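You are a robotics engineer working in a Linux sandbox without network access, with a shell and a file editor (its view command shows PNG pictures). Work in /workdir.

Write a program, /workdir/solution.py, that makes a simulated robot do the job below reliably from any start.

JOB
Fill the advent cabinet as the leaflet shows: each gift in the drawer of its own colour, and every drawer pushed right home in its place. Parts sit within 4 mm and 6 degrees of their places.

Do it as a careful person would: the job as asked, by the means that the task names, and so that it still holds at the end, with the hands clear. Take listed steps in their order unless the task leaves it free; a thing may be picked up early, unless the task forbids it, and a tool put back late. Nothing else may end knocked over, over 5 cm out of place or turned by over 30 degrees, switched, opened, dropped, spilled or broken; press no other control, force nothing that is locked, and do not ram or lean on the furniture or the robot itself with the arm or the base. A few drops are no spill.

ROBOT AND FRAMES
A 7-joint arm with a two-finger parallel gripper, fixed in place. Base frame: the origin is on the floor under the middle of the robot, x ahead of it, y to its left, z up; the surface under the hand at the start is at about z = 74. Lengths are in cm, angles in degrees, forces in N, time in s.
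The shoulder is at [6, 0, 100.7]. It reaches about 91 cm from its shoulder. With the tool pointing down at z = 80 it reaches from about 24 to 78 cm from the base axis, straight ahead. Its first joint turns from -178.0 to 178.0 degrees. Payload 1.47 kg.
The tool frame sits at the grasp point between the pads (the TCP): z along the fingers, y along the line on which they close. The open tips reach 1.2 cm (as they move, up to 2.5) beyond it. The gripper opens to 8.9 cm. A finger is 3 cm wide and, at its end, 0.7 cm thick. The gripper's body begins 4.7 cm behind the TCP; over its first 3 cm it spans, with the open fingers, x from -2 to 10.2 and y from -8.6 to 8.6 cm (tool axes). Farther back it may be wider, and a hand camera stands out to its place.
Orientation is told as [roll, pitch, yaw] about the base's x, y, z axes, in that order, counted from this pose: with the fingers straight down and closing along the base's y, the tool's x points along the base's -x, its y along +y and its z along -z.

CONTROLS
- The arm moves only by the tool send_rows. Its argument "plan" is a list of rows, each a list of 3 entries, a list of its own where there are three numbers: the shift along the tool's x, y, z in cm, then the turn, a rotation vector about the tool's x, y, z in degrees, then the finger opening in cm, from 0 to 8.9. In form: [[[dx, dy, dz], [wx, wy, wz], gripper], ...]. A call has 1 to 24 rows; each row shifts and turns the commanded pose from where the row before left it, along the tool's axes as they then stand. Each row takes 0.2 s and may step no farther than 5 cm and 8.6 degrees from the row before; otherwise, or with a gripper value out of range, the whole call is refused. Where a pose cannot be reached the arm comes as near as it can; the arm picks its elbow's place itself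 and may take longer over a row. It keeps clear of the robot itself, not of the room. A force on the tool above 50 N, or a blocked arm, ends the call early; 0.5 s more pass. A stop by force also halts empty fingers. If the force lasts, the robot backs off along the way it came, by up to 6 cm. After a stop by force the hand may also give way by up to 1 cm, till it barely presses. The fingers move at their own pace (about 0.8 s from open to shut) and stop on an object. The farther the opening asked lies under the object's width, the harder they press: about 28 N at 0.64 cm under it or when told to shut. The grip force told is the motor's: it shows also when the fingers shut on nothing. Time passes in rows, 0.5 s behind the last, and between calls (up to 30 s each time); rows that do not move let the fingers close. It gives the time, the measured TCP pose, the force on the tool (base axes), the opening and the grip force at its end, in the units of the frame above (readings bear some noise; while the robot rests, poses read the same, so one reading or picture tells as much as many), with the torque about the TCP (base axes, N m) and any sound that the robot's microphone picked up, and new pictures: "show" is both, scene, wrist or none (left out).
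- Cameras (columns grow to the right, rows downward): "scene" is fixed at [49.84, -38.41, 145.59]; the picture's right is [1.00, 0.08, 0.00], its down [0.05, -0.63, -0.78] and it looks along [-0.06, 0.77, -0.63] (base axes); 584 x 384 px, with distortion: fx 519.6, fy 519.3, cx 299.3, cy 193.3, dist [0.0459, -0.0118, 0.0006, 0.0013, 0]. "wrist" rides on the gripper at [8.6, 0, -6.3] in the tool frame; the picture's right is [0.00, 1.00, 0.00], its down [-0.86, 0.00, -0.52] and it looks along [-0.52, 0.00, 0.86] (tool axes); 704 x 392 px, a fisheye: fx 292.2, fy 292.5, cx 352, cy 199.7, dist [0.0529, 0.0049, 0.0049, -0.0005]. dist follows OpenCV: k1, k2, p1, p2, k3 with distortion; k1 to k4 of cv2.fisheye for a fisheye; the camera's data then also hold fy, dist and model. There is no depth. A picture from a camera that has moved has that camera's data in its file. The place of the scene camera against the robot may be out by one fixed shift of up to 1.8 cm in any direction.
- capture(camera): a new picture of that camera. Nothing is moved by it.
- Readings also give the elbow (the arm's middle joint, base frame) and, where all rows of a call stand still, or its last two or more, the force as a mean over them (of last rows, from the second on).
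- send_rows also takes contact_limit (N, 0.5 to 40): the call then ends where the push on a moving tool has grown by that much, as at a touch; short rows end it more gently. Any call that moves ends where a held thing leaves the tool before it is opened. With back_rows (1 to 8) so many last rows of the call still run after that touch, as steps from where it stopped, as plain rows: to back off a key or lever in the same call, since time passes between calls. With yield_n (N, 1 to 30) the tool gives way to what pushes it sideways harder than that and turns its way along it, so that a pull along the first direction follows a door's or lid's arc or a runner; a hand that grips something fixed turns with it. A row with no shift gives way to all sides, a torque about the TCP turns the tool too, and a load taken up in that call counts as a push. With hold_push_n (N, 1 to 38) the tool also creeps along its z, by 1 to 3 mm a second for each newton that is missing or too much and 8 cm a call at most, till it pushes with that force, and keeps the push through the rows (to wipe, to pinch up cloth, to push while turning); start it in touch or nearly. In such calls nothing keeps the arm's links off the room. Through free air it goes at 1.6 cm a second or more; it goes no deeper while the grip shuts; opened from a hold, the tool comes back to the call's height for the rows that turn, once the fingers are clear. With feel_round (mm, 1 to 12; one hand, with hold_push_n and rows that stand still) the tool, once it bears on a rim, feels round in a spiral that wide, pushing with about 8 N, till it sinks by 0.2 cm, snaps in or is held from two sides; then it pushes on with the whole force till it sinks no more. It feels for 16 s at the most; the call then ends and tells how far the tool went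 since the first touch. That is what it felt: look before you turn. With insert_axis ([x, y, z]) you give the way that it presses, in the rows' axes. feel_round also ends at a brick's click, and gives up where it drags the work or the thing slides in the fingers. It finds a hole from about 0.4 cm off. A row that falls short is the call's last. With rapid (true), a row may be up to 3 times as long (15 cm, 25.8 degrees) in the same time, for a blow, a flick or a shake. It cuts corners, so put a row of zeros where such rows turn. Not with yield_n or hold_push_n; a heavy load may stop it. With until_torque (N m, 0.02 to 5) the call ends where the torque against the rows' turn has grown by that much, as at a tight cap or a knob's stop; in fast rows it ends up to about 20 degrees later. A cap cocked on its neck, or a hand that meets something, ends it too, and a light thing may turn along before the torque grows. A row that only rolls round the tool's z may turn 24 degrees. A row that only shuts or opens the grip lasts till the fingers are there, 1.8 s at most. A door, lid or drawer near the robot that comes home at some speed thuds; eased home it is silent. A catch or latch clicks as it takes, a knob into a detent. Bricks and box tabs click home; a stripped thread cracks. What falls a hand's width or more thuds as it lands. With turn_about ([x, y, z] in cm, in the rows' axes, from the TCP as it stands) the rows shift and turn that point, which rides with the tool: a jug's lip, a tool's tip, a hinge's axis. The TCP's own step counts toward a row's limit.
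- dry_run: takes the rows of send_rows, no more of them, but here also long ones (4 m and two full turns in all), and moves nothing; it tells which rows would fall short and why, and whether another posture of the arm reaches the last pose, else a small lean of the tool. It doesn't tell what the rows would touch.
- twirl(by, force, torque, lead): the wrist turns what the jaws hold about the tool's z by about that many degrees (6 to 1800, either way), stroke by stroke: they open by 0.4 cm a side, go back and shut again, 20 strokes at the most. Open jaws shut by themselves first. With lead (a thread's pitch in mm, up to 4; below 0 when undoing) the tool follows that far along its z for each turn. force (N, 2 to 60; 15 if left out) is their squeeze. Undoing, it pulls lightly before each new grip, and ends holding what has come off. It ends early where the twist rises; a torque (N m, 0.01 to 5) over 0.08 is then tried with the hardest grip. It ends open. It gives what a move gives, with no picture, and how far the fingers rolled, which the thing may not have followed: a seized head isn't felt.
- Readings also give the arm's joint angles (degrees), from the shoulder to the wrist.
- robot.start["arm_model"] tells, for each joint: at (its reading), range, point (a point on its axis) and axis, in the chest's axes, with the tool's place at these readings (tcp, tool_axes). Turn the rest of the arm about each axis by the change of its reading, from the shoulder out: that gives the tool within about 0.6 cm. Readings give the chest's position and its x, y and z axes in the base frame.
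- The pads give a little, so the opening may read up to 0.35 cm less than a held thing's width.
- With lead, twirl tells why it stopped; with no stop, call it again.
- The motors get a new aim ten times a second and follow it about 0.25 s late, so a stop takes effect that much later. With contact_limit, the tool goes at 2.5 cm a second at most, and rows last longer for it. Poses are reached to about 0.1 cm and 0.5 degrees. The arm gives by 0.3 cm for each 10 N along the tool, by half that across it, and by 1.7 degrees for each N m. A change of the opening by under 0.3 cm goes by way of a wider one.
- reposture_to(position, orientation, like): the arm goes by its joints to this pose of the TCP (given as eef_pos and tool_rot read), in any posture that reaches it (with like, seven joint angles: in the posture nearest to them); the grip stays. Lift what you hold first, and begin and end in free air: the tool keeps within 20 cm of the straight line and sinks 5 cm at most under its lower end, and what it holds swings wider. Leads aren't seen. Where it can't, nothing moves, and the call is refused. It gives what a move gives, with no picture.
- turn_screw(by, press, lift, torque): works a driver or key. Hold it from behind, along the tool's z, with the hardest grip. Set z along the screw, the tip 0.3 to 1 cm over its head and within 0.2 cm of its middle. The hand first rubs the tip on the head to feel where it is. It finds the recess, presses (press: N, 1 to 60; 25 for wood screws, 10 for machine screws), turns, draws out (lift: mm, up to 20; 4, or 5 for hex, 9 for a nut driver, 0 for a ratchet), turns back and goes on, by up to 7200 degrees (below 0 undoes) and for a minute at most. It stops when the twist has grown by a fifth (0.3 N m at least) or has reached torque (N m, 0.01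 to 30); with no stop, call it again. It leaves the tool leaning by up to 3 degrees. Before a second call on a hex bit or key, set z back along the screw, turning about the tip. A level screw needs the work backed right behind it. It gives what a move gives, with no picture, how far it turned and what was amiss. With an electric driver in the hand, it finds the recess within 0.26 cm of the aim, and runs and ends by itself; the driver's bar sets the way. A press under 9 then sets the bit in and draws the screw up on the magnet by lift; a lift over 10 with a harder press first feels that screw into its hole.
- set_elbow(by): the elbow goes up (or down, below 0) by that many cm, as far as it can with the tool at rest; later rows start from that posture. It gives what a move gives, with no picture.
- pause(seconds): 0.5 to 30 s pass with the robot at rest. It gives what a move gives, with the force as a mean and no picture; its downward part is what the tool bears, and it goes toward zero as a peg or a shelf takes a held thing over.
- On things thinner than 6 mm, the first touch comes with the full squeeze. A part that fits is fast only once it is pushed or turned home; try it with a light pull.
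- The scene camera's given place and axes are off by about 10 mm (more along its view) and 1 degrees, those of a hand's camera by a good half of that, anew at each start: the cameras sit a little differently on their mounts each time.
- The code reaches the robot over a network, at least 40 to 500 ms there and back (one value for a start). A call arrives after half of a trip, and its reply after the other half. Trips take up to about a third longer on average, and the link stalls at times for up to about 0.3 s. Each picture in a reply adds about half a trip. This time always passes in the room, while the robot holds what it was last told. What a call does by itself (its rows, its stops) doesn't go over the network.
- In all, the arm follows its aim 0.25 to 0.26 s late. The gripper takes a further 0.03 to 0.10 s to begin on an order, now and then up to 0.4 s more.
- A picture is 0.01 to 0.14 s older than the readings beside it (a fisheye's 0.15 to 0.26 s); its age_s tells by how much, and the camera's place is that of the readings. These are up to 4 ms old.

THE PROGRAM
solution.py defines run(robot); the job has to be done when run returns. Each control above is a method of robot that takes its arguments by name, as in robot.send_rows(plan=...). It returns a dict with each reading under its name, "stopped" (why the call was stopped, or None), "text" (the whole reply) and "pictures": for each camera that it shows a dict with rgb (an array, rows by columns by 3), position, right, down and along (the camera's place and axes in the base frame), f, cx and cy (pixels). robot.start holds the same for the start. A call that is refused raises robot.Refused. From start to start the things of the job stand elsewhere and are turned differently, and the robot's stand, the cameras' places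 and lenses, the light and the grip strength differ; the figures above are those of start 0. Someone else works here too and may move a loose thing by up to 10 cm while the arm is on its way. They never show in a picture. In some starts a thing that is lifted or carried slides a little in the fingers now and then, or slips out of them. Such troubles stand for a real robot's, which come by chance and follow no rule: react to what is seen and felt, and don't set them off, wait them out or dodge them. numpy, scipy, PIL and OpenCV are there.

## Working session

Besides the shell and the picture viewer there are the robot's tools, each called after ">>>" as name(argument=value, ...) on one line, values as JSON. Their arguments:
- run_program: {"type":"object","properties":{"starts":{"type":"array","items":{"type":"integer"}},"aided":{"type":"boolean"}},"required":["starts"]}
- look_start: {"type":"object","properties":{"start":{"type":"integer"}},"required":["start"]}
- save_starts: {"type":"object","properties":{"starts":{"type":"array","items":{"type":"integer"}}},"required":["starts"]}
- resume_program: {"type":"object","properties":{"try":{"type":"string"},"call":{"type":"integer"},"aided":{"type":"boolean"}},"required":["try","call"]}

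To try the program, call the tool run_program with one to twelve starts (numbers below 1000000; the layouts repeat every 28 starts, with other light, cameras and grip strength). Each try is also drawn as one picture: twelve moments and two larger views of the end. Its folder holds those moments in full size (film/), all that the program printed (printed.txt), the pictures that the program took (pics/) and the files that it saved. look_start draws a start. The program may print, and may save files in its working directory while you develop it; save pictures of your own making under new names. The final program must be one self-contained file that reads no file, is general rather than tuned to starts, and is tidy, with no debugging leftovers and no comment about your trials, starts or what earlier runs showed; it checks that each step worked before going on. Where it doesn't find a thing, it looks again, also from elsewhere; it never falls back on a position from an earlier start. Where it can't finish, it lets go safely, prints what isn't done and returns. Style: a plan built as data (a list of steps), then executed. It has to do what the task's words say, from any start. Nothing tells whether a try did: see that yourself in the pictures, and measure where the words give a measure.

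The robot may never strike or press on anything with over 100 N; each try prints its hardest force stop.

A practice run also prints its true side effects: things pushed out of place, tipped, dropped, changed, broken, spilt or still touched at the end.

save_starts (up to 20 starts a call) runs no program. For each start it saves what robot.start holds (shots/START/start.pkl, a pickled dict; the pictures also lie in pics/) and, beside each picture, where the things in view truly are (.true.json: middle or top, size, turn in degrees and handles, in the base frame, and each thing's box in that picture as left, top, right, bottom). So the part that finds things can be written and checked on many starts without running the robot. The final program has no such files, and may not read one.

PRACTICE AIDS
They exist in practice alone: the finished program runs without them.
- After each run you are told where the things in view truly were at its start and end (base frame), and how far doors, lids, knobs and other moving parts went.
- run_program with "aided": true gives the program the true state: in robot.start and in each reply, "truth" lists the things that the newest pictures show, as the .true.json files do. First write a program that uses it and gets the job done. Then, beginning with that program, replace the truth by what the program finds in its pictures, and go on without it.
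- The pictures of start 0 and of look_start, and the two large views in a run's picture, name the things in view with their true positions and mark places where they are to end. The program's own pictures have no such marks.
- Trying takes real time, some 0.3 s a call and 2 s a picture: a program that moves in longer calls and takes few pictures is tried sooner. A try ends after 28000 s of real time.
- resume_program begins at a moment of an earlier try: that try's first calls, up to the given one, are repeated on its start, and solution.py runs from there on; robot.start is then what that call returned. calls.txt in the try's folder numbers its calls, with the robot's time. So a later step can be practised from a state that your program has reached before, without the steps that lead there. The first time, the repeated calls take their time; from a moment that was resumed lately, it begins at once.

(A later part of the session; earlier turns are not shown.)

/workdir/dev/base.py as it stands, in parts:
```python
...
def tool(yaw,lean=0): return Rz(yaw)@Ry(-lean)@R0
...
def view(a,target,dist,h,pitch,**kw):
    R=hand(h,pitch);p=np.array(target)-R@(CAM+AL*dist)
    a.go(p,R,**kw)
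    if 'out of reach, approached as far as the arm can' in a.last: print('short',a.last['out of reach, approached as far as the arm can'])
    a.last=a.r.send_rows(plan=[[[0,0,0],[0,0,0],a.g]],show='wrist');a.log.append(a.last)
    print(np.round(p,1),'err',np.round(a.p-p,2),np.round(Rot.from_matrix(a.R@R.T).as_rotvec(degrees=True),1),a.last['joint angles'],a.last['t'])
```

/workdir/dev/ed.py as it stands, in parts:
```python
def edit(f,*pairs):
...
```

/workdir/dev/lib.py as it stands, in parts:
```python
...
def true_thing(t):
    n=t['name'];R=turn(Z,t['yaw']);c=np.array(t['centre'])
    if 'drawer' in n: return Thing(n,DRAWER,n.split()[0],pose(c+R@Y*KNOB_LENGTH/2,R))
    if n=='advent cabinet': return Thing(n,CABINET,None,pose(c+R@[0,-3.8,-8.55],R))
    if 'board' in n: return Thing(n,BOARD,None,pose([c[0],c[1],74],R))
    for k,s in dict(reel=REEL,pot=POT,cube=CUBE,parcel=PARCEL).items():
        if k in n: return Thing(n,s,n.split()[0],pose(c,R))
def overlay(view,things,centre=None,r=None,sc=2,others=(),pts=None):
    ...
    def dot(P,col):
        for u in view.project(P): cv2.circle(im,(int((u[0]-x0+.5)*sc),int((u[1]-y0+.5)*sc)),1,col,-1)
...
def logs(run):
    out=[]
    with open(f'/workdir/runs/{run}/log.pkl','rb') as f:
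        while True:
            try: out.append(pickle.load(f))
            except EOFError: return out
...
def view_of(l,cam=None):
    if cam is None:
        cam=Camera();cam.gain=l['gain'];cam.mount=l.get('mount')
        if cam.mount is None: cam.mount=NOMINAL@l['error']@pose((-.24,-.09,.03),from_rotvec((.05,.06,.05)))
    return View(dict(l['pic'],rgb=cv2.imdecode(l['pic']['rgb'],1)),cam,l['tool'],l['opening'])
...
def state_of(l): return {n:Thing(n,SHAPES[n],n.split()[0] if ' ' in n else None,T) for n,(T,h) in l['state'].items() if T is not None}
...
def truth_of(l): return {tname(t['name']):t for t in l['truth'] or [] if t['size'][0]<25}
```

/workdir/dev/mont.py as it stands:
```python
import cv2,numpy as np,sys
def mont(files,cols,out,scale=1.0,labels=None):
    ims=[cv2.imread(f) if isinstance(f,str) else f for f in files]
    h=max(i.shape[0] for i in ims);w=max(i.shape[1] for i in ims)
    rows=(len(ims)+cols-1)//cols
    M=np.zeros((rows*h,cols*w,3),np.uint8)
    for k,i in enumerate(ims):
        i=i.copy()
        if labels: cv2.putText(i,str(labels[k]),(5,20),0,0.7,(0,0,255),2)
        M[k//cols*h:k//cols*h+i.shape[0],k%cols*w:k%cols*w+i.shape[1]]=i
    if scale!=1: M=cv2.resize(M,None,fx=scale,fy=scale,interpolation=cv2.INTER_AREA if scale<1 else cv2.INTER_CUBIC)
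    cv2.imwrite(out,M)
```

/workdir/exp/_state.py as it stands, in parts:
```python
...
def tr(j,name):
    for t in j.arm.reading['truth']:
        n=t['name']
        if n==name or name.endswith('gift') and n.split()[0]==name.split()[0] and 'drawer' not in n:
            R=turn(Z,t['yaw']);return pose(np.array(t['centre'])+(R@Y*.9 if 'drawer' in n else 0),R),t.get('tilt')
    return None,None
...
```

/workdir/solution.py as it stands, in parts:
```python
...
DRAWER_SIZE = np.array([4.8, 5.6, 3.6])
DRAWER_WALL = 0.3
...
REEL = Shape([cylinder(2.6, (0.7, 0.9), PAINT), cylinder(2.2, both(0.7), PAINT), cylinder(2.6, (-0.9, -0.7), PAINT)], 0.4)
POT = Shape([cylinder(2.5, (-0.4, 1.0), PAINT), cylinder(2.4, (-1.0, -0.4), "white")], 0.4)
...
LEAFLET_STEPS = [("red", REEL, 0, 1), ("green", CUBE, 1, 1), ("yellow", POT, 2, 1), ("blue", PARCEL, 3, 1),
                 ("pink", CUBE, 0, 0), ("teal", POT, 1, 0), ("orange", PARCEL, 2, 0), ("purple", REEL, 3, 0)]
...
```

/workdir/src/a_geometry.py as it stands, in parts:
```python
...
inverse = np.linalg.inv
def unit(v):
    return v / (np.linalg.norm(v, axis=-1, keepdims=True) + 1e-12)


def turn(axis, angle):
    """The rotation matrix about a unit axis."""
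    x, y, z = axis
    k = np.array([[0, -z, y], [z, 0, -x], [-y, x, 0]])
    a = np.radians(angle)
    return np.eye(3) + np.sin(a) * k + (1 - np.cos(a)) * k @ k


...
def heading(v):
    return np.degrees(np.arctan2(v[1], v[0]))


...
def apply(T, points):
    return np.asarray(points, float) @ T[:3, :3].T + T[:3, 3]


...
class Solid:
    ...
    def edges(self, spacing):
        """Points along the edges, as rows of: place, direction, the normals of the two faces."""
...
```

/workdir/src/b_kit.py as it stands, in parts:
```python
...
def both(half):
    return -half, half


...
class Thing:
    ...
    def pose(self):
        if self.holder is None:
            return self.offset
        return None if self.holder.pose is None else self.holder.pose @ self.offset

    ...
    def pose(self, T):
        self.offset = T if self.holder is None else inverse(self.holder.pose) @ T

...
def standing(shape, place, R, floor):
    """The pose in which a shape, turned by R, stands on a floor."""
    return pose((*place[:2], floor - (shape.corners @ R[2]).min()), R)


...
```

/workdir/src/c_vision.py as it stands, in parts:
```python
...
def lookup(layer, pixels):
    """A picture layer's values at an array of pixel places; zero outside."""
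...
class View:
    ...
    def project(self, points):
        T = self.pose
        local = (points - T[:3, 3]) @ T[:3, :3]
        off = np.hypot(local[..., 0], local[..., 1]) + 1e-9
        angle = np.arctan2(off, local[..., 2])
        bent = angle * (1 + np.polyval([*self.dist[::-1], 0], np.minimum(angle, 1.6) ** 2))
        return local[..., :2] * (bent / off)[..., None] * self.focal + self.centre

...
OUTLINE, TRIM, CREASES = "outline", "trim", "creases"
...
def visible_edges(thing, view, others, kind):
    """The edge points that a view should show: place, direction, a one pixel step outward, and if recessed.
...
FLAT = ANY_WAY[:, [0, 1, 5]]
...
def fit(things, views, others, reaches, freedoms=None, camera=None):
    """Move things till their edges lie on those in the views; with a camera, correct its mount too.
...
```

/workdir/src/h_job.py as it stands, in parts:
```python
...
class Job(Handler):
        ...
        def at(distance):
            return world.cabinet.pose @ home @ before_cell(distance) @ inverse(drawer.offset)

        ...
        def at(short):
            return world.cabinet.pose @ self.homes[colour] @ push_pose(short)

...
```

```bash
cd /workdir && cat src/h_job.py
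```

```text
# ---------------------------------------------------------------- handling things

# Where the hand looks over the table from: radius, bearing, height, pitch and spin.
LOOKOUTS = [(43, 50, 103, 38, 0), (47, 88, 103, 31, 0), (67, 80, 106, 22, 0), (70, 54, 106, 20, 0),
            (68, 26, 106, 24, 0), (46, 10, 103, 35, 0), (46, 55, 103, 25, -100)]
FURTHER_LOOKOUTS = [(42, -25, 103, 25, 0), (66, -5, 106, 25, 0), (40, 30, 104, 0, 0), (40, 75, 104, 0, 0),
                    (64, 100, 106, 25, 0), (44, 120, 103, 25, 0)]

# Sideways and upward shifts tried, one after the other, where a drawer meets the rim of its cell.
NUDGES = [(0, 0), (0, 0.12), (0, -0.12), (0.15, 0), (-0.15, 0), (0, 0.25), (0, -0.22)]


class Setback(Exception):
    """Something didn't go as planned; the hand is free to move, and the step can be tried again."""


class Handler:
    """Looks for things, picks them up and puts them down."""

    def __init__(self, robot):
        self.arm, self.kinematics = Arm(robot), Kinematics(robot.start)
        self.world = World(self.arm)
        self.planner = Planner(self.kinematics, self.world)
        self.load = self.grip = self.aim = None
        self.given_up = set()

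    # ---- moving

    def move(self, poses, pace=4.0, **options):
        """Follow the poses. Gives False if something stopped the arm; a lost load is a setback."""
        arrived = self.arm.follow(poses, pace, **options)
        if self.load and (self.arm.opening < 0.5 * self.grip.width or "left the tool" in (self.arm.reading["stopped"] or "")):
            lost, self.load = self.load, None
            lost.lose()
            raise Setback(f"the {lost.name} slipped out of the fingers")
        return arrived

    def way_to(self, goal, opening):
        """A free way to a pose. Fingers that have far to go close before it, or open after it."""
        widths = (self.grip.width,) if self.load else (opening, self.arm.opening)
        return self.planner.route(goal, min(max(widths), min(widths) + 1), self.load)

    def travel(self, goal, opening=None):
        """Go to a pose by a free way; empty fingers take the opening."""
        arm, legs = self.arm, self.way_to(goal, opening)
        if legs is None:
            raise Setback("there is no free way")
        if not self.load and opening < arm.opening - 1:
            arm.set_grip(opening)
        elif not self.load and opening < arm.opening + 1:
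            arm.grip = opening
        for leg in legs:
            if max(apart(arm.pose, leg[-1])) > 0.5 and not self.move(leg):
                raise Setback("the arm was stopped on its way")
        if not self.load:
            if arm.grip != opening:
                arm.set_grip(opening)
            self.straighten()

    def straighten(self):
        """Bring elbow and wrist back to their plain posture where they have wandered off; higher up if need be."""
        arm, here = self.arm, self.arm.pose
        for T, worth_it in ((here, 30), (shifted(here, Z * max(0, 102 - here[2, 3])), 70)):
            plain = self.kinematics.posture(T)
            if plain is None or plain[5] < 15 or np.abs(plain - arm.joints)[[2, 4]].max() < worth_it:
                break
            if T is not here:
                self.move([T])
            if all(self.planner.is_clear(self.kinematics.forward(joints)[0], arm.opening, self.planner.obstacles(), 1.5)
                   for joints in np.linspace(arm.joints, plain, 9)[1:-1]):
                arm.reposture(T, plain)
                break
        if apart(arm.pose, here)[0] > 1:
            self.move([here])

    def feel_down(self, T, limit=4.0):
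        """Come down to a pose, the last of it slowly. Gives how far over it something stopped the hand."""
        self.move(line(self.arm.pose, above(T, 0.8), 0.5) + line(above(T, 0.8), T, 0.17), contact_limit=limit)
        return self.arm.pose[2, 3] - T[2, 3]

    # ---- looking

    def look(self):
        """Take a picture and bring the world up to date with it; a part that has gone from sight is a setback."""
        view = self.world.picture()
        missing = self.world.missing()
        self.world.review(view)
        for thing in self.world.missing():
            if thing not in missing:
                raise Setback(f"the {thing.name} is no longer where it was")
            if thing.colour:
                self.world.find(thing, [view])
        return view

    def lookout(self, radius, bearing, z, pitch, spin):
        return pose(self.kinematics.cartesian(radius, bearing, z), hand(bearing + spin, pitch))

    def views_from(self, lookouts):
        """Pictures from those of the lookouts that the hand can get to."""
        for goal in itertools.starmap(self.lookout, lookouts):
            if self.way_to(goal, WIDE_OPEN):
                self.travel(goal, WIDE_OPEN)
                yield self.world.picture()

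    def travel_to_one_of(self, goals, opening):
        self.travel(next((goal for goal in goals if self.way_to(goal, opening)), goals[0]), opening)

    def lookouts_over(self, place):
        radius, bearing = self.kinematics.polar(place)
        return [(np.clip(radius - 6, 42, 66), bearing, 99, 25, 0), (np.clip(radius, 44, 68), bearing - 12, 102, 10, 40)]

    def survey(self):
        """Look over the whole table, learn the camera's place and find all things."""
        world, first = self.world, self.lookout(*LOOKOUTS[0])
        if not self.way_to(first, WIDE_OPEN) or abs(self.arm.joints[6]) > 150:
            self.arm.reposture(first, self.kinematics.posture(first))
        views = list(self.views_from(LOOKOUTS))
        if not world.find(world.board, views):
            views += self.views_from(FURTHER_LOOKOUTS)
            if not world.find(world.board, views):
                raise Setback("the board isn't to be seen")
        world.calibrate([world.board], views, [10, 7, 4, 3])
        for thing in world.missing():
            world.find(thing, views)
        level = [d for d in world.drawers.values() if d.pose is not None and self.planner.is_flat(d)]
        world.calibrate([world.board, *level], views, [4, 3, 3])
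        if world.cabinet.pose is not None:
            fit([world.cabinet], views, world.known(), [4, 3, 3])
        self.search()

    def search(self):
        """Look for what is missing: first round the place where it was lost, then from all the lookouts."""
        world = self.world
        wanted = [t for t in world.missing() if t not in self.given_up]
        near = [at for t in wanted[:2] if t.lost_at is not None for at in self.lookouts_over(t.lost_at)[::-1]]
        views = []
        for view in self.views_from(near + LOOKOUTS + FURTHER_LOOKOUTS if wanted else []):
            views.append(view)
            world.review(view)
            for thing in world.missing():
                if thing.colour or len(views) > 1:
                    any(world.find(thing, some) for some in (views, [view])[:len(views)])
            if set(world.missing()) <= self.given_up:
                return
        self.given_up.update(world.missing())

    def locate(self, thing):
        """Make sure that a thing's place is known, by a new search if need be."""
        if thing.pose is None:
            self.given_up.discard(thing)
            self.search()
        if thing.pose is None:
            raise Setback(f"the {thing.name} isn't to be seen")

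    def inspect(self, thing):
        """Look closely at the thing under the hand; at one that may lean, from two sides."""
        views = [self.look()]
        if thing is self.world.cabinet:
            self.world.follow_cabinet(views[0])
        else:
            if not is_level(thing) or abs(board_margin(self.world.board, thing.place)) < thing.shape.high[1] + 0.3:
                here = self.arm.pose
                asides = [shifted(here @ pose(by), Z * 2) for by in ((0, 5, 0), (0, -5, 0), (-4, 0, 0))]
                self.travel_to_one_of(asides + [here], self.arm.grip)
                views.append(self.look())
            if not self.world.find(thing, views):
                thing.lose()
        if thing.pose is None:
            raise Setback(f"the {thing.name} is no longer where it was")
        return views[0]

    # ---- gripping

    def reach_for(self, thing, choose):
        """Bring the hand over a thing and look at it, till the move that choose() gives can start from there."""
        move = choose()
        for _ in range(4):
            if move is None:
                break
            self.aim = thing.pose @ move.grip.pose
            self.travel(above(self.aim), move.grip.opening)
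            place = thing.place
            view = self.inspect(thing)
            move = choose()
            if move and np.linalg.norm(thing.place - place) < 1.5:
                return move, view
        raise Setback(f"the {thing.name} can't be gripped as it lies")

    def pick(self, thing, grip):
        T = self.aim = thing.pose @ grip.pose
        distance, angle = apart(self.arm.pose, above(T))
        if distance > 1 or angle > 6 or abs(grip.opening - self.arm.grip) > 0.05:
            self.travel(above(T), grip.opening)
        else:
            self.move([above(T)])
        if self.feel_down(T) > 0.35:
            self.move([above(T)], 2)
            raise Setback(f"the fingers met something on their way to the {thing.name}")
        self.arm.settle(T, 0.12)
        self.arm.set_grip(0)
        if not -0.35 < self.arm.opening - grip.width < 0.3 or self.arm.opening < 0.15:
            self.arm.set_grip(max(grip.opening, self.arm.opening + 0.6))
            self.move([above(T)], 2)
            raise Setback(f"the fingers didn't close squarely on the {thing.name}")
        # The pads centre the thing and square it up; along them it stays where it was.
        offset = inverse(self.arm.pose) @ thing.pose
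        square = inverse(grip.pose)
        offset[1, 3], offset[:3, :3] = square[1, 3], align(offset[:3, :3] @ grip.pose[:3, 1], Y) @ offset[:3, :3]
        thing.put(self.arm.pose @ offset, self.arm)
        self.load, self.grip, self.aim = thing, grip, None
        self.move([shifted(self.arm.pose, Z * LIFT)], 0.6)

    def let_go(self, opening, holder=None):
        thing, T = self.load, self.load.pose
        self.arm.set_grip(opening)
        thing.put(T, holder)
        self.load = None

    def set_down(self, target):
        """Carry the load to a pose on the board and leave it there."""
        thing = self.load
        T = target @ inverse(thing.offset)
        self.travel(above(T, LIFT + 2 * (thing is not self.world.cabinet)))
        if self.feel_down(shifted(T, -0.1 * Z), 9.0 if thing is self.world.cabinet else 3.0) > 1.2:
            self.move([above(T)], 1)
            raise Setback(f"the spot for the {thing.name} is no longer free")
        self.let_go(self.grip.opening)
        thing.put(target)
        self.move([above(T)], 2)

    def relocate(self, part, keep_clear=(), patience=2):
        """Move a part to a handier spot; whatever keeps the hand from it goes first."""
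        if self.planner.relocation(part, keep_clear) is None and patience:
            things, hands = self.planner.in_the_way(part)
            for other in things:
                if other is self.world.cabinet:
                    self.move_cabinet([part])
                elif other.colour and other.holder is None:
                    self.relocate(other, [*keep_clear, *hands], patience - 1)
        move, _ = self.reach_for(part, lambda: self.planner.relocation(part, keep_clear))
        self.pick(part, move.grip)
        self.set_down(move.target)

    def make_ready(self, part):
        for _ in range(4):
            self.locate(part)
            if self.planner.is_ready(part, self.planner.obstacles([part])):
                return
            self.relocate(part)
        raise Setback(f"the {part.name} won't stand where it can be used")

    def move_cabinet(self, stuck):
        """Lift the cabinet by its gable and stand it on the board, facing the robot and clear of the stuck parts."""
        cabinet = self.world.cabinet
        move, crowd = self.planner.cabinet_move(stuck)
        if move is None:
            raise Setback("there is no spot for the cabinet")
        room = Thing("room", CABINET_ROOM, T=move.target)
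        for part in crowd:
            self.relocate(part, [room], 1)
        self.reach_for(cabinet, lambda: move)
        self.pick(cabinet, move.grip)
        self.set_down(move.target)
        self.see_cabinet()

    def see_cabinet(self):
        """Look at the cabinet's front from a little way off."""
        cabinet = self.world.cabinet
        self.travel_to_one_of([cabinet.pose @ pose((0, -back, z), hand(90, pitch))
                               for back, z, pitch in ((9, 19, 45), (8, 19, 30), (6, 20, 15))], WIDE_OPEN)
        self.world.follow_cabinet(self.look())
        if cabinet.pose is None:
            raise Setback("the cabinet is no longer where it was")

    def put_load_down(self):
        """Leave what is held at a free spot, the same way up."""
        load, planner = self.load, self.planner
        grip = self.grip._replace(pose=inverse(load.offset))
        if load is self.world.cabinet:
            move, _ = planner.cabinet_move(self.world.loose(), grip)
        else:
            move = (planner.move_to_spot(load, upward_axis(load), planner.is_ready, held_by=grip)
                    or planner.move_to_spot(load, upward_axis(load), anywhere, held_by=grip))
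        if move is None:
            raise Setback(f"there is no spot for the {load.name}")
        self.set_down(move.target)

    def regroup(self):
        """After a setback: put down what is held, look round the hand's place, and find what is missing."""
        world = self.world
        if world.board.pose is None:
            return
        if self.aim is not None:
            self.planner.failures.append(self.aim)
            self.aim = None
        if self.load:
            world.review(world.picture())
            self.put_load_down()
        for view in self.views_from(self.lookouts_over(self.arm.pose[:3, 3])[:1]):
            world.review(view)
            for part in world.missing():
                if part.colour:
                    world.find(part, [view])
        self.search()

    def withdraw(self):
        """Let go of anything still held, on whatever lies below, and lift the hand clear."""
        if self.load:
            self.load.put(self.load.pose, self.arm)
            self.arm.follow([shifted(self.arm.pose, Z * (TABLE_Z - self.load.bottom))], 0.4, contact_limit=8)
            self.let_go(self.arm.opening + 1)
            self.arm.follow([above(self.arm.pose)], 2)
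        self.arm.follow([above(self.arm.pose, 15)], 0.5, contact_limit=8)


# ---------------------------------------------------------------- the steps of the job

class Job(Handler):
    """Each step has an action, and a test of whether it is done."""

    def __init__(self, robot):
        super().__init__(robot)
        self.homes = {colour: cell(column, row) for colour, _, column, row in LEAFLET_STEPS}
        self.stand, self.checked = None, False

    def is_surveyed(self):
        return self.world.board.pose is not None and self.world.cabinet.pose is not None

    def cabinet_stands(self):
        now = self.world.cabinet.pose
        return now is not None and self.stand is not None and max(apart(now, self.stand)) < 2

    def is_packed(self, colour):
        return self.world.gifts[colour].is_packed

    def is_slid_in(self, colour):
        return self.world.drawers[colour].holder is self.world.cabinet

    def standing_out(self, colour):
        return self.homes[colour][1, 3] - self.world.drawers[colour].offset[1, 3]

    def is_home(self, colour):
        return self.is_slid_in(colour) and self.standing_out(colour) < 0.22

    def is_checked(self):
        return self.checked

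    def grip_choice(self, part, grips):
        """Gives a function that picks the best usable one of the grips."""
        return lambda: next((Move(g, None) for g in self.planner.usable_grips(part, grips) if self.planner.is_flat(part)), None)

    def stand_cabinet(self):
        """See to it that the cabinet stands where its cells can be reached, and shuts no part in."""
        cabinet = self.world.cabinet
        self.locate(cabinet)
        stuck = self.planner.shut_in(cabinet)
        if stuck or not self.planner.is_workable(cabinet.pose):
            self.move_cabinet(stuck)
        if self.planner.is_workable(cabinet.pose):
            self.stand = cabinet.pose

    def pack(self, colour):
        """Put a gift into the middle of its drawer."""
        world, drawer, gift = self.world, self.world.drawers[colour], self.world.gifts[colour]
        self.make_ready(drawer)
        self.make_ready(gift)
        move, _ = self.reach_for(gift, self.grip_choice(gift, top_grips(gift)))
        self.pick(gift, move.grip)
        drops = [Grip(T, move.grip.width, move.grip.width + 0.9) for T in drop_poses()]
        drop, view = self.reach_for(drawer, self.grip_choice(drawer, drops))
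        if world.follow_load(gift, view)[0] > 0.33:
            raise Setback(f"the {gift.name} has slid in the fingers")
        T = drawer.pose @ drop.grip.pose @ pose(-gift.offset[:3, 3] * (0.7, 1, 0))
        self.move([above(T), shifted(T, Z * 3)], 2)
        self.arm.settle(shifted(T, Z * 3), 0.08)
        if self.feel_down(T, 3.0) > 0.4:
            self.move([above(T)], 2)
            raise Setback(f"the {gift.name} met the rim of its drawer")
        self.arm.settle(T, 0.08)
        self.let_go(self.arm.opening + 0.5)
        gift.put(drawer.pose @ standing(gift.shape, (0, 0), np.eye(3), DRAWER_WALL - DRAWER_SIZE[2] / 2), drawer)
        self.move([shifted(T, Z), above(T)], 1.5)

    def slide_in(self, colour):
        """Take a filled drawer by its front and slide it well into its cell."""
        world, planner, drawer, home = self.world, self.planner, self.world.drawers[colour], self.homes[colour]
        grip = front_grips()[0]
        lane = planner.lane(world.cabinet.pose, home)
        sweep = [planner.hand_at(T, 5.8) for T in lane] + [drawer.at(T @ inverse(grip.pose)) for T in lane[:4]]
        for part in planner.touched(sweep, [t for t in world.loose() if t is not drawer], 0.6):
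            self.relocate(part, sweep)
        self.make_ready(drawer)
        self.reach_for(drawer, self.grip_choice(drawer, [grip]))
        self.pick(drawer, grip)
        self.travel(lane[1])
        for nudge in NUDGES:
            if self.try_cell(drawer, home @ pose((nudge[0], 0, nudge[1]))):
                break
        else:
            raise Setback(f"the {drawer.name} won't go into its cell")
        depth = (inverse(world.cabinet.pose @ home) @ drawer.pose)[1, 3]
        self.let_go(self.arm.opening + 0.8, world.cabinet)
        drawer.offset = home @ pose(Y * depth)
        self.move([world.cabinet.pose @ home @ push_pose(1 - depth)], 1.5)

    def try_cell(self, drawer, home):
        """Take aim and slide the held drawer in. Gives False, with the hand back, if it meets the cell's rim."""
        world, start = self.world, self.arm.pose
        view = self.look()
        world.follow_cabinet(view)
        if world.cabinet.pose is None:
            raise Setback("the cabinet is no longer where it was")
        slid, turned = world.follow_load(drawer, view)
        if slid > 0.7 or turned > 10:
            raise Setback(f"the {drawer.name} has slid in the fingers")

        def at(distance):
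            return world.cabinet.pose @ home @ before_cell(distance) @ inverse(drawer.offset)

        def distance():
            return (inverse(drawer.pose) @ world.cabinet.pose @ home @ before_cell(0))[1, 3]

        self.move([at(1.5), at(0.5)], 0.7)
        self.arm.settle(at(0.5))
        self.move([at(-0.6)], 0.14, contact_limit=3)
        if distance() > -0.35:
            self.move([at(1), start], 1)
            return False
        for _ in range(4):
            if self.move([at(-SLIDE_IN)], 0.25, contact_limit=3.5) or distance() < 0.4 - SLIDE_IN:
                break
        if distance() > -2:
            self.move([at(1), start], 0.5)
            return False
        return True

    def push_home(self, colour):
        """Ease a drawer home with the fingertips on both sides of its knob, and see that it is."""
        world, drawer = self.world, self.world.drawers[colour]

        def at(short):
            return world.cabinet.pose @ self.homes[colour] @ push_pose(short)

        ready = at(self.standing_out(colour) + 1)
        if apart(self.arm.pose, ready)[0] > 1:
            self.travel(at(7), 2.1)
        self.arm.set_grip(2.1)
        self.move([ready], 1)
        self.arm.settle(ready, 0.12)
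        self.move([at(0.6)], 0.35, contact_limit=5)
        self.move([at(-0.2)], 0.08, contact_limit=2.5)
        drawer.offset = self.homes[colour]
        self.move([at(2), at(7)], 2)
        self.see_drawers([colour])

    def see_drawers(self, colours):
        view = self.look()
        self.world.follow_cabinet(view)
        if self.world.cabinet.pose is None:
            raise Setback("the cabinet is no longer where it was")
        for drawer in [self.world.drawers[c] for c in colours]:
            if not self.world.follow_drawer(drawer, view):
                drawer.lose()
                raise Setback(f"the {drawer.name} isn't in its cell")

    def check(self):
        """Look at the cabinet's front once more, half by half."""
        for columns in ((0, 1), (2, 3)):
            middle = self.world.cabinet.pose @ cell(np.mean(columns), 1)
            self.travel_to_one_of([middle @ push_pose(short) for short in (9, 7, 5)], WIDE_OPEN)
            self.see_drawers([c for c, _, column, _ in LEAFLET_STEPS if column in columns and self.is_slid_in(c)])
        self.checked = True


# ---------------------------------------------------------------- the plan

Step = namedtuple("Step", "text action test arguments needs")
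TRIES = 8


def make_plan():
    """The steps in the leaflet's order. A step can begin once the steps that it needs are done."""
    survey = Step("find the things", Job.survey, Job.is_surveyed, (), ())
    cabinet = Step("stand the cabinet on the board", Job.stand_cabinet, Job.cabinet_stands, (), (survey,))
    plan = [survey, cabinet]
    for colour, _, _, _ in LEAFLET_STEPS:
        pack = Step(f"put the {colour} gift into its drawer", Job.pack, Job.is_packed, (colour,), (survey,))
        slide = Step(f"slide the {colour} drawer into its cell", Job.slide_in, Job.is_slid_in, (colour,), (cabinet, pack))
        plan += [pack, slide, Step(f"push the {colour} drawer home", Job.push_home, Job.is_home, (colour,), (cabinet, slide))]
    return plan + [Step("check the cabinet", Job.check, Job.is_checked, (), (cabinet,))]


def run(robot):
    job, plan, tries = Job(robot), make_plan(), Counter()

    def is_done(step):
        return step.test(job, *step.arguments)

    def next_step():
        """The first step that is open; one that a later mishap has undone comes up again."""
        return next((s for s in plan if tries[s] < TRIES and all(map(is_done, s.needs)) and not is_done(s)), None)

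    upset = False
    while step := next_step():
        tries[step] += 1
        try:
            if upset:
                job.regroup()
                upset = False
            if not is_done(step):
                print(step.text)
                step.action(job, *step.arguments)
        except (Setback, robot.Refused) as setback:
            print(f"  {setback}")
            upset = True
    job.withdraw()
    undone = [step.text for step in plan if not is_done(step)]
    print("Not done: " + "; ".join(undone) if undone else "The cabinet is filled.")
```

```bash
cd /workdir && cat dev/t9.py; echo -----; cat dev/lib.py; echo -----; cat exp/debug.py; echo ----; cat exp/e3.py; echo ----; cat dev/mkres.py; echo ---; cat dev/build.py dev/ed.py
```

```text
from lib import *
def seat(gift,x=0,y=0): return standing(gift.shape,(x,y),np.eye(3),DRAWER_FLOOR-DRAWER_SIZE[2]/2)
def find_packed(gift,drawer,view,others):
    R=drawer.pose[:3,:3];freedom=np.kron(np.eye(2),R)@FLAT;out=[]
    for x,y in itertools.product((-.45,0,.45),(-.8,-.4,0,.4,.8)):
        o=gift.at(drawer.pose@seat(gift,x,y),drawer);fit([o],[view],others,[7,4,3],[freedom])
        s=[edges_shown(o,[view],others,k) for k in (OUTLINE,CREASES)]
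        out.append((np.concatenate(s).sum()/(sum(map(len,s))+5),o.offset))
    return sorted(out,key=lambda o:-o[0])
ims=[]
for run in sys.argv[1:]:
  L=logs(run)
  for k,l in enumerate(L[:-1]):
    if not('inspect' in l['tag'] or 'try_cell' in l['tag']): continue
    v=view_of(l);S=state_of(l);tr=truth_of(l)
    for c,*_ in LEAFLET_STEPS:
        d,g=S.get(c+' drawer'),S.get(c+' gift');h=l['state'][c+' drawer'][1]
        if d is None or g is None or h=='cabinet' or d.tilt>15 or np.linalg.norm((d.place-v.tool[:3,3])[:2])>6 or c+' drawer' not in tr: continue
        if h!='arm' and np.linalg.norm(true_thing(tr[c+' drawer']).place-d.place)>1: continue
        inside=l['state'][c+' gift'][1]==c+' drawer'
        if h=='arm':
            d.pose=v.tool@inverse(l['tool'])@d.pose;ray=unit(d.place-v.eye);cl=v.tool[:3,1];tw=[[*cl,0,0,0],[*np.cross(cl,ray),0,0,0],[*ray,0,0,0],[0,0,0,*cl]];fit([d],[v],[],[16,10,8,5,3,3],[np.transpose(tw)])
        else: fit([d],[v],[],[12,8,4,3],[FLAT])
        t0=time.time();o=find_packed(g,d,v,[d]);s,T=o[0];second=next((q for q,P in o if np.linalg.norm((P-T)[:2,3])>.25),0)
        true=apply(inverse(true_thing(tr[c+' drawer']).pose),tr[c+' gift']['centre']) if inside and c+' gift' in tr else None
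        print(k,c,'in' if inside else '--',h,'%.2f %.2f'%(s,second),T[:2,3],round(heading(T[:3,0])),None if true is None else T[:2,3]-true[:2],'%.1fs'%(time.time()-t0))
        if inside: ims.append(overlay(v,[g.at(d.pose@T)],d.place,80,1,[d]))
while len(ims)%8: ims.append(ims[0]*0)
cv2.imwrite('/tmp/v.png',np.vstack([np.hstack(ims[k:k+8]) for k in range(0,len(ims),8)]))
-----
import glob,pickle,sys,time
exec(''.join(open(f).read() for f in sorted(glob.glob('/workdir/src/*.py'),key=lambda f:f.replace('_','!'))))
from mont import mont
R0=np.diag([-1.,1.,-1.])
def toolof(r): return pose(r['eef_pos'],Rotation.from_euler('xyz',r['tool_rot'],degrees=True).as_matrix()@R0)
SS=[0,1,3,4,5,6,7,8,9,10,11,12]
def load(i):
    d=pickle.load(open(f'/workdir/runs/007_start{i}/log.pkl','rb'));cam=Camera()
    V=[View(l['pic'],cam,toolof(l),8.9) for l in d['log']]
    return cam,V,d['truth'],[l['tag'] for l in d['log']]
def load2(run='005'):
    L=pickle.load(open(f'/workdir/runs/{run}_start2/log.pkl','rb'));cam=Camera()
    return cam,[View(l['pictures']['wrist'],cam,toolof(l),l['opening']) for l in L],{t['name']:t for l in L for t in l['truth']}
def true_thing(t):
    n=t['name'];R=turn(Z,t['yaw']);c=np.array(t['centre'])
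    if 'drawer' in n: return Thing(n,DRAWER,n.split()[0],pose(c+R@Y*KNOB_LENGTH/2,R))
    if n=='advent cabinet': return Thing(n,CABINET,None,pose(c+R@[0,-3.8,-8.55],R))
    if 'board' in n: return Thing(n,BOARD,None,pose([c[0],c[1],74],R))
    for k,s in dict(reel=REEL,pot=POT,cube=CUBE,parcel=PARCEL).items():
        if k in n: return Thing(n,s,n.split()[0],pose(c,R))
def overlay(view,things,centre=None,r=None,sc=2,others=(),pts=None):
    im=np.clip(view.rgb[:,:,::-1]*255,0,255).astype(np.uint8);im[(view.clear<0.5)]//=2
    x0=y0=0
    if centre is not None:
        u=view.project(np.array(centre,float));rx,ry=r if isinstance(r,tuple) else (r,r);x0,y0=int(u[0]-rx),int(u[1]-ry)
        im=cv2.warpAffine(im,np.array([[1.,0,-x0],[0,1,-y0]]),(2*rx,2*ry))
    im=cv2.resize(im,None,fx=sc,fy=sc,interpolation=cv2.INTER_CUBIC)
    def dot(P,col):
        for u in view.project(P): cv2.circle(im,(int((u[0]-x0+.5)*sc),int((u[1]-y0+.5)*sc)),1,col,-1)
    for t in things:
        for kind,col in ((OUTLINE,(255,255,255)),(TRIM,(255,0,0)),(CREASES,(0,255,255)))[:3 if t.colour else 1]:
            dot(visible_edges(t,view,[o for o in others if o.name!=t.name],kind)[0],col)
    if pts is not None: dot(pts,(0,0,255))
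    return im
np.set_printoptions(precision=2,suppress=True,linewidth=160)
def logs(run):
    out=[]
    with open(f'/workdir/runs/{run}/log.pkl','rb') as f:
        while True:
            try: out.append(pickle.load(f))
            except EOFError: return out
NOMINAL=pose((8.62,0,-6.32),from_rotvec((-24.48,-24.46,87.62)))
def view_of(l,cam=None):
    if cam is None:
        cam=Camera();cam.gain=l['gain'];cam.mount=l.get('mount')
        if cam.mount is None: cam.mount=NOMINAL@l['error']@pose((-.24,-.09,.03),from_rotvec((.05,.06,.05)))
    return View(dict(l['pic'],rgb=cv2.imdecode(l['pic']['rgb'],1)),cam,l['tool'],l['opening'])
SHAPES={'board':BOARD,'cabinet':CABINET,'leaflet':LEAFLET,**{f'{c} drawer':DRAWER for c,*_ in LEAFLET_STEPS},**{f'{c} gift':s for c,s,*_ in LEAFLET_STEPS}}
def state_of(l): return {n:Thing(n,SHAPES[n],n.split()[0] if ' ' in n else None,T) for n,(T,h) in l['state'].items() if T is not None}
def tname(n): return 'cabinet' if 'cabinet' in n else n if 'drawer' in n else n.split()[0]+' gift'
def truth_of(l): return {tname(t['name']):t for t in l['truth'] or [] if t['size'][0]<25}
-----

import pickle, time, sys, traceback, builtins
np.set_printoptions(precision=2,suppress=True,linewidth=200)
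_LOG=[];_T0=time.time();_J=[None]
def _wrap(cls,name,after):
    f=getattr(cls,name)
    def g(self,*a,**k):
        r=f(self,*a,**k);after(self,r,*a,**k);return r
    setattr(cls,name,g)
def _state(w): return {t.name:(None if t.pose is None else t.pose.copy(),getattr(t.holder,'name','arm') if t.holder else None) for t in w.things}
def _pic(w,v):
    r=w.arm.reading;p=dict(r['pictures']['wrist']);p['rgb']=cv2.imencode('.png',p['rgb'])[1]
    fr=[f.name for f in traceback.extract_stack()[-7:-2] if f.name!='g']
    _LOG.append(dict(tag='>'.join(fr[-3:]),pic=p,tool=w.arm.pose,opening=r['opening'],truth=r.get('truth'),state=_state(w),mount=w.camera.mount.copy(),gain=w.camera.gain,t=r['t']))
    with open('log.pkl','ab') as f: pickle.dump(_LOG.pop(),f)
    _N[0]+=1
_N=[-1];_C=[0]
_wrap(World,'picture',_pic)
def D(*a): print(f'    [{_N[0]} c{_C[0]}]',*a)
def _note(arm,r,reading):
    _C[0]+=reading is not arm.robot.start
    odd=[k for k in reading if k.startswith('out of') or 'sound' in k or 'heard' in k]
    q=np.array(reading['joint angles'])
    if reading['stopped'] or odd: D('t%.0f'%reading['t'],(reading['stopped'] or '').replace('the force on the tool changed by as much as was asked','touch').replace('stopped in ','').split(';')[0][:90],[(k[:12],str(reading[k])[:80]) for k in odd] or '','F',np.array(reading['wrist_force']),'q',q.round() if odd else '',traceback.extract_stack()[-6].name)
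    with open('calls.pkl','ab') as f: pickle.dump({k:v for k,v in reading.items() if k not in('pictures','text','arm_model')},f)
_wrap(Arm,'note',_note)
def _find(w,r,t,views):
    if len(views)<5 and r and t.colour:
        o=w.besides(t);c=overlap(t,views,o)
        if c[0]<0.8 or t.tilt>1: D('find',t.name,t.place,'tilt %.0f'%t.tilt,np.array(c))
    elif not r: D('NOT FOUND',t.name,len(views))
_wrap(World,'find',_find)
_wrap(World,'follow_load',lambda w,r,l,v:D('load',l.name,'%.2f %.1f'%r,l.offset[:3,3]))
_fc=World.follow_cabinet
def _follow(w,v):
    b=w.cabinet.pose;_fc(w,v)
    if w.cabinet.pose is not None:
        d=inverse(b)@w.cabinet.pose;D('cab',d[:2,3],'%.2f'%heading(d[:3,0]),'sup %.2f'%edge_support(w.cabinet,[v],w.known(),tolerance=2))
World.follow_cabinet=_follow
_wrap(World,'follow_drawer',lambda w,r,d,v:D('home',d.name,r,'%.2f'%(d.offset[1,3]-cell(0,0)[1,3]),'%.2f'%overlap(d,[v],w.besides(d))[0]))
_wrap(Handler,'pick',lambda h,r,t,g:D('picked',t.name,'op',h.arm.opening,'of %.2f'%g.width,h.kinematics.parameters(t.pose@g.pose).round()))
_wrap(Handler,'set_down',lambda h,r,T:D('set down',T[:3,3]))
_wrap(Job,'try_cell',lambda h,r,d,home:D('cell',r,np.array(h.arm.reading['wrist_force'])@h.world.cabinet.pose[:3,:3],'q',np.round(h.arm.reading['joint angles'])))
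_wrap(Arm,'reposture',lambda a,r,T,q:D('reposture'))
def _dump(h,r): pickle.dump((_state(h.world),h.world.camera.mount),open('survey.pkl','wb'))
_wrap(Handler,'survey',_dump)
_wrap(Handler,'survey',lambda h,r:D('cam',h.world.camera.mount[:3,3],rotvec(h.world.camera.mount[:3,:3]),'missing',[t.name for t in h.world.missing()],'odd',[(t.name,round(t.tilt)) for t in h.world.known() if t.tilt>1]))
_run=run
def run(robot):
    _run(robot);D('real %.0f cpu %.0f'%(time.time()-_T0,time.process_time()))
----
np.set_printoptions(precision=2,suppress=True,linewidth=200)
def run(robot):
    j=resumed(robot);arm=j.arm;rng=np.random.default_rng(0);H=arm.pose@pose((0,0,-4));C=arm.pose.copy();E=[]
    for k in range(36):
        T=H@pose(rng.normal(size=3)*(1.5 if k%3==0 else .1),from_rotvec(rng.normal(size=3)*(2 if k%3==0 else 0)))
        rows=[]
        for P in line(C,T,1.0 if k<18 else .3):
            s=inverse(C)@P;rows.append([s[:3,3].tolist(),rotvec(s[:3,:3]).tolist(),arm.grip]);C=P
        arm.send(rows,**({'contact_limit':5} if k>=27 else {}));e=inverse(C)@arm.pose;E.append(np.r_[e[:3,3],rotvec(e[:3,:3])])
        if k%3==0:
            arm.rest();e=inverse(C)@arm.pose;print(k,E[-1],'rest',np.r_[e[:3,3],rotvec(e[:3,:3])])
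    print(np.std(E,0),np.std(np.diff(E,axis=0),0))
----
# writes exp/_state.py : world state + arm model as of picture k of a run, for resumed experiments
from lib import *
import base64
run,k=sys.argv[1],int(sys.argv[2]);l=logs(run)[k];s=pickle.load(open('/workdir/shots/%d/start.pkl'%(int(run.split('start')[1])%28),'rb'))
d=dict(state=l['state'],mount=view_of(l).camera.mount,error=l.get('error'),gain=l['gain'],start={k:s[k] for k in ('arm_model','chest position')})
open('/workdir/exp/_state.py','w').write('import pickle,base64\n_S=pickle.loads(base64.b64decode(%r))\n'%base64.b64encode(pickle.dumps(d))+'''
def resumed(robot):
    robot.start.update(_S['start']);j=Job(robot);w=j.world;N={t.name:t for t in w.things}
    for n,(T,h) in _S['state'].items(): N[n].put(T)
    for n,(T,h) in _S['state'].items():
        if h and h!='arm': N[n].put(T,N[h])
    w.camera.gain=_S['gain'];w.camera.mount=_S['mount'];j.stand=w.cabinet.pose;j.arm.grip=j.arm.opening
    return j
def tr(j,name):
    for t in j.arm.reading['truth']:
        n=t['name']
        if n==name or name.endswith('gift') and n.split()[0]==name.split()[0] and 'drawer' not in n:
            R=turn(Z,t['yaw']);return pose(np.array(t['centre'])+(R@Y*.9 if 'drawer' in n else 0),R),t.get('tilt')
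    return None,None
def rel(j,c):
    (d,a),(g,b)=tr(j,c+' drawer'),tr(j,c+' gift')
    if d is None or g is None: return 'unseen'
    r=inverse(d)@g;return '%s yaw %.0f tilts %s %s d %s'%(r[:3,3].round(2),heading(r[:3,0]),a,b,d[:3,3].round(2))
''')
---
import glob,sys
s=''.join(open(f).read() for f in sorted(glob.glob('/workdir/src/*.py'),key=lambda f:f.replace('_','!')))
for f in sys.argv[1:]: s+='\n'+open(f).read()
open('/workdir/solution.py','w').write(s.rstrip('\n')+'\n')
def edit(f,*pairs):
    p='/workdir/src/'+f if '/' not in f else f
    s=open(p).read()
    for a,b in zip(pairs[::2],pairs[1::2]):
        if isinstance(a,tuple):
            assert s.count(a[0])==1,(f,a[0],s.count(a[0]))
            i=s.index(a[0]);j=s.index(a[1],i+1) if a[1] else len(s);s=s[:i]+b+s[j:]
        else:
            assert s.count(a)==1,(f,a,s.count(a));s=s.replace(a,b)
    open(p,'w').write(s)
```

```bash
cd /workdir/dev && python - <<'E'
from ed import *
edit('/workdir/dev/lib.py',"            dot(visible_edges(","            if kind==TRIM and all(s.painted for s in t.shape.solids): continue\n            dot(visible_edges(")
E
ls ../runs; OMP_NUM_THREADS=1 timeout 500 python t9.py 011_start2 2>&1 | head -50
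```

```text
002_start1
004_start2
005_start2
006_start2
007_start0
007_start1
007_start10
007_start11
007_start12
007_start3
007_start4
007_start5
007_start6
007_start7
007_start8
007_start9
008_start2
009_start2
010_start2
011_start2
012_start2
013_start2
014_start2
015_start2
016_start2
10 red -- None 0.44 0.40 [-0.23  0.33] -8 None 0.3s
11 red in None 0.75 0.45 [ 0.06 -0.49] 0 [ 0.06 -0.01] 0.3s
12 red in arm 0.59 0.33 [-0.01 -0.55] 0 [-0.02 -0.07] 0.3s
14 green -- None 0.54 0.42 [-0.54 -0.94] -1 None 0.3s
16 green -- None 0.59 0.56 [0.23 0.56] 3 None 0.7s
17 green in None 0.71 0.46 [ 0.22 -0.18] -1 [0.11 0.06] 0.4s
18 green in arm 0.64 0.53 [-0.08 -0.08] 1 [-0.01  0.05] 0.8s
25 yellow -- None 0.47 0.45 [ 0.31 -0.73] -12 None 0.3s
26 yellow -- None 0.28 0.27 [-0.42  0.83] -1 None 0.4s
27 yellow -- None 0.48 0.44 [ 0.54 -0.73] 7 None 0.3s
28 yellow in None 0.57 0.27 [-0.64 -0.32] 0 [0.03 0.05] 0.3s
29 yellow in arm 0.30 0.29 [0.24 1.11] 0 [-0.04 -0.11] 0.3s
32 blue -- None 0.59 0.53 [ 0.24 -0.07] -3 None 0.3s
33 blue -- None 0.45 0.42 [ 0.52 -0.59] 12 None 0.3s
34 blue in None 0.69 0.60 [-0.05 -0.14] 0 [-0.01 -0.05] 0.3s
37 blue in None 0.80 0.66 [-0.06 -0.17] 0 [-0.02 -0.07] 0.3s
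38 blue in None 0.65 0.63 [ 0.03 -0.16] 0 [ 0.07 -0.07] 0.3s
39 blue in None 0.68 0.55 [-0.06 -0.16] 0 [0.03 0.04] 0.3s
39 orange -- None 0.44 0.40 [-0.2   0.03] 0 None 0.4s
40 blue in arm 0.61 0.48 [-0.06 -0.21] -1 [ 0.02 -0.08] 0.3s
56 pink -- None 0.58 0.58 [-0.23  1.11] 2 None 0.4s
57 pink in None 0.48 0.45 [-0.14  0.23] 1 [-0.02 -0.07] 0.3s
58 pink in arm 0.48 0.47 [-0.47  0.36] 0 [-0.5  -0.15] 0.4s
60 teal -- None 0.47 0.39 [0.77 1.12] 55 None 0.3s
67 teal -- None 0.40 0.36 [ 0.37 -1.08] 34 None 0.3s
68 teal in None 0.52 0.30 [ 0.14 -0.6 ] 0 [0.03 0.  ] 0.4s
68 orange -- None 0.45 0.41 [-0.21  0.2 ] -2 None 0.4s
69 teal in arm 0.35 0.34 [ 0.03 -0.48] 0 [-0.12  0.14] 0.3s
73 orange -- None 0.43 0.38 [0.21 0.68] 1 None 0.3s
74 orange in None 0.73 0.57 [-0.09  0.07] 0 [0.03 0.09] 0.4s
75 orange in arm 0.56 0.55 [-0.17  0.11] 2 [ 0.02 -0.05] 0.3s
77 purple -- None 0.54 0.40 [-0.7  -1.14] -7 None 0.4s
80 purple -- None 0.47 0.47 [0.37 1.07] 1 None 0.4s
81 purple in None 0.75 0.33 [0.21 0.04] 0 None 0.4s
82 purple in arm 0.73 0.30 [0.08 1.18] 0 None 0.4s
```

View /tmp/v.png

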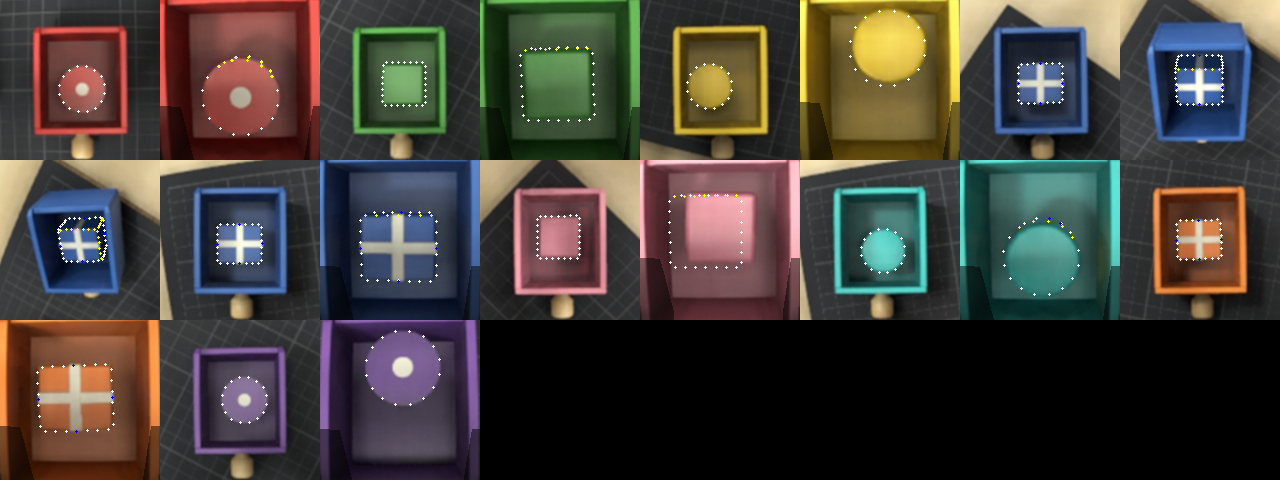

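```bash
cd /workdir/dev && cat > t9.py <<'E'
from lib import *
def seat(gift, x=0.0, y=0.0, yaw=0.0):
    return standing(gift.shape, (x, y), turn(Z, yaw), DRAWER_FLOOR - DRAWER_SIZE[2] / 2)
def find_packed(gift, drawer, view):
    shape = gift.shape
    rim = shape.solids[0].edges(0.2)
    rim = rim[rim[:, 0, 2] > shape.solids[0].corners[:, 2].max() - 0.01]
    point, outward = rim[:, 0], (rim[:, 2] + rim[:, 3]) * (0.07, 0.07, 0)
    room = DRAWER_SIZE[:2] / 2 - DRAWER_WALL - shape.high[:2] + 0.1
    places = np.array([(x, y, 0) for x in np.arange(*both(room[0]), 0.05) for y in np.arange(*both(room[1]), 0.05)])
    light = np.log(cv2.GaussianBlur(view.rgb.mean(2), (0, 0), 0.6) + 0.02)
    found = []
    for yaw in (0,) if shape in (REEL, POT) else range(-24, 25, 2):
        inner, outer = (lookup(light, view.project(apply(drawer.pose, places[:, None] + apply(seat(gift, yaw=yaw), p))))
                        for p in (point - outward, point + outward))
        contrast = np.tanh((inner - outer) / 0.08).mean(1)
        found.append((contrast.max(), seat(gift, *places[contrast.argmax(), :2], yaw)))
    return max(found, key=lambda f: f[0])
ims=[]
for run in sys.argv[1:]:
  L=logs(run)
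  for k,l in enumerate(L[:-1]):
    if not('inspect' in l['tag'] or 'try_cell' in l['tag']): continue
    v=view_of(l);S=state_of(l);tr=truth_of(l)
    for c,*_ in LEAFLET_STEPS:
        d,g=S.get(c+' drawer'),S.get(c+' gift');h=l['state'][c+' drawer'][1]
        if d is None or g is None or h=='cabinet' or d.tilt>15 or np.linalg.norm((d.place-v.tool[:3,3])[:2])>6 or c+' drawer' not in tr: continue
        if h!='arm' and np.linalg.norm(true_thing(tr[c+' drawer']).place-d.place)>1: continue
        inside=l['state'][c+' gift'][1]==c+' drawer'
        if h=='arm':
            d.pose=v.tool@inverse(l['tool'])@d.pose;ray=unit(d.place-v.eye);cl=v.tool[:3,1];tw=[[*cl,0,0,0],[*np.cross(cl,ray),0,0,0],[*ray,0,0,0],[0,0,0,*cl]];fit([d],[v],[],[16,10,8,5,3,3],[np.transpose(tw)])
        else: fit([d],[v],[],[12,8,4,3],[FLAT])
        t0=time.time();s,T=find_packed(g,d,v)
        true=inverse(true_thing(tr[c+' drawer']).pose)@true_thing(tr[c+' gift']).pose if inside and c+' gift' in tr else None
        print(k,c,'in' if inside else '--',h,'%.2f'%(s),T[:2,3],round(heading(T[:3,0])),None if true is None else (T[:2,3]-true[:2,3],round((heading(true[:3,0])+45)%90-45)),'%.1fs'%(time.time()-t0))
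        if inside: ims.append(overlay(v,[g.at(d.pose@T)],d.place,80,1,[d]))
while len(ims)%8: ims.append(ims[0]*0)
cv2.imwrite('/tmp/v.png',np.vstack([np.hstack(ims[k:k+8]) for k in range(0,len(ims),8)]))
E
OMP_NUM_THREADS=1 timeout 500 python t9.py 011_start2 010_start2 2>&1 | head -60
```

```text
10 red -- None 0.44 [-0.69 -0.59] 0 None 0.1s
11 red in None 1.00 [ 0.06 -0.49] 0 (array([ 0.06, -0.01]), -25) 0.1s
12 red in arm 0.99 [ 0.01 -0.54] 0 (array([ 0.01, -0.06]), -25) 0.1s
14 green -- None 0.87 [-0.7  -0.95] 0 None 2.1s
16 green -- None 0.77 [0.5  0.55] 0 None 1.9s
17 green in None 0.66 [0.1 0. ] 0 (array([-0.01,  0.24]), 0) 1.8s
18 green in arm 0.76 [-0.35  1.05] 4 (array([-0.28,  1.17]), 0) 1.6s
25 yellow -- None 0.62 [0.71 0.56] 0 None 0.1s
26 yellow -- None 0.48 [0.51 0.61] 0 None 0.1s
27 yellow -- None 0.65 [ 0.76 -0.74] 0 None 0.1s
28 yellow in None 0.99 [-0.64 -0.34] 0 (array([0.03, 0.03]), -27) 0.1s
29 yellow in arm 0.99 [0.31 1.21] 0 (array([ 0.03, -0.01]), -21) 0.1s
32 blue -- None 0.75 [ 0.61 -0.14] -6 None 1.7s
33 blue -- None 0.73 [ 0.71 -0.09] 8 None 1.6s
34 blue in None 1.00 [-0.09 -0.14] 0 (array([-0.05, -0.05]), 0) 1.7s
37 blue in None 1.00 [-0.09 -0.14] 0 (array([-0.05, -0.05]), 0) 1.7s
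38 blue in None 1.00 [-0.04 -0.14] 0 (array([ 0.  , -0.05]), 0) 2.1s
39 blue in None 1.00 [-0.14 -0.19] 0 (array([-0.04,  0.01]), 0) 1.7s
39 orange -- None 0.63 [-0.19  0.21] -2 None 1.6s
40 blue in arm 0.84 [-0.19 -0.19] -2 (array([-0.11, -0.07]), 0) 1.7s
56 pink -- None 0.73 [-0.5 -0.6] 0 None 2.0s
57 pink in None 0.97 [-0.05  0.25] 0 (array([ 0.07, -0.05]), -1) 1.8s
58 pink in arm 0.80 [0.  1.1] -2 (array([-0.02,  0.59]), -1) 1.6s
60 teal -- None 0.69 [-0.09  1.31] 0 None 0.1s
67 teal -- None 0.60 [0.81 0.51] 0 None 0.1s
68 teal in None 0.99 [ 0.11 -0.59] 0 (array([0.01, 0.01]), -25) 0.0s
68 orange -- None 0.60 [-0.24  0.31] -4 None 1.5s
69 teal in arm 0.83 [ 0.06 -0.59] 0 (array([-0.08,  0.03]), -25) 0.1s
73 orange -- None 0.69 [0.56 0.56] -4 None 1.7s
74 orange in None 1.00 [-0.09  0.06] 2 (array([0.03, 0.07]), 0) 2.0s
75 orange in arm 0.91 [-0.24  0.16] 0 (array([-0.05, -0.  ]), 0) 1.7s
77 purple -- None 0.60 [-0.69 -1.14] 0 None 0.1s
80 purple -- None 0.55 [0.66 0.61] 0 None 0.1s
81 purple in None 1.00 [0.21 0.06] 0 None 0.1s
82 purple in arm 1.00 [0.06 1.16] 0 None 0.1s
Traceback (most recent call last):
  File "/workdir/dev/t9.py", line 21, in <module>
    L=logs(run)
  File "/workdir/dev/lib.py", line 39, in logs
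    with open(f'/workdir/runs/{run}/log.pkl','rb') as f:
         ~~~~^^^^^^^^^^^^^^^^^^^^^^^^^^^^^^^^^^^^^
FileNotFoundError: [Errno 2] No such file or directory: '/workdir/runs/010_start2/log.pkl'
```

```bash
cd /workdir/dev && cat > t10.py <<'E'
from lib import *
L=logs('011_start2');ims=[]
for k,c in ((14,'green'),(16,'green'),(17,'green'),(18,'green'),(56,'pink'),(57,'pink'),(58,'pink'),(69,'teal')):
    l=L[k];v=view_of(l);d=state_of(l)[c+' drawer']
    im=overlay(v,[],d.place,80 if k in(18,58,69) else 53,2 if k in(18,58,69) else 3)
    ims.append(cv2.resize(np.clip(im*1.3,0,255).astype(np.uint8),(300,300)))
cv2.imwrite('/tmp/v.png',np.vstack([np.hstack(ims[k:k+4]) for k in range(0,len(ims),4)]))
E
python t10.py | head
```

```text
(no output)
```

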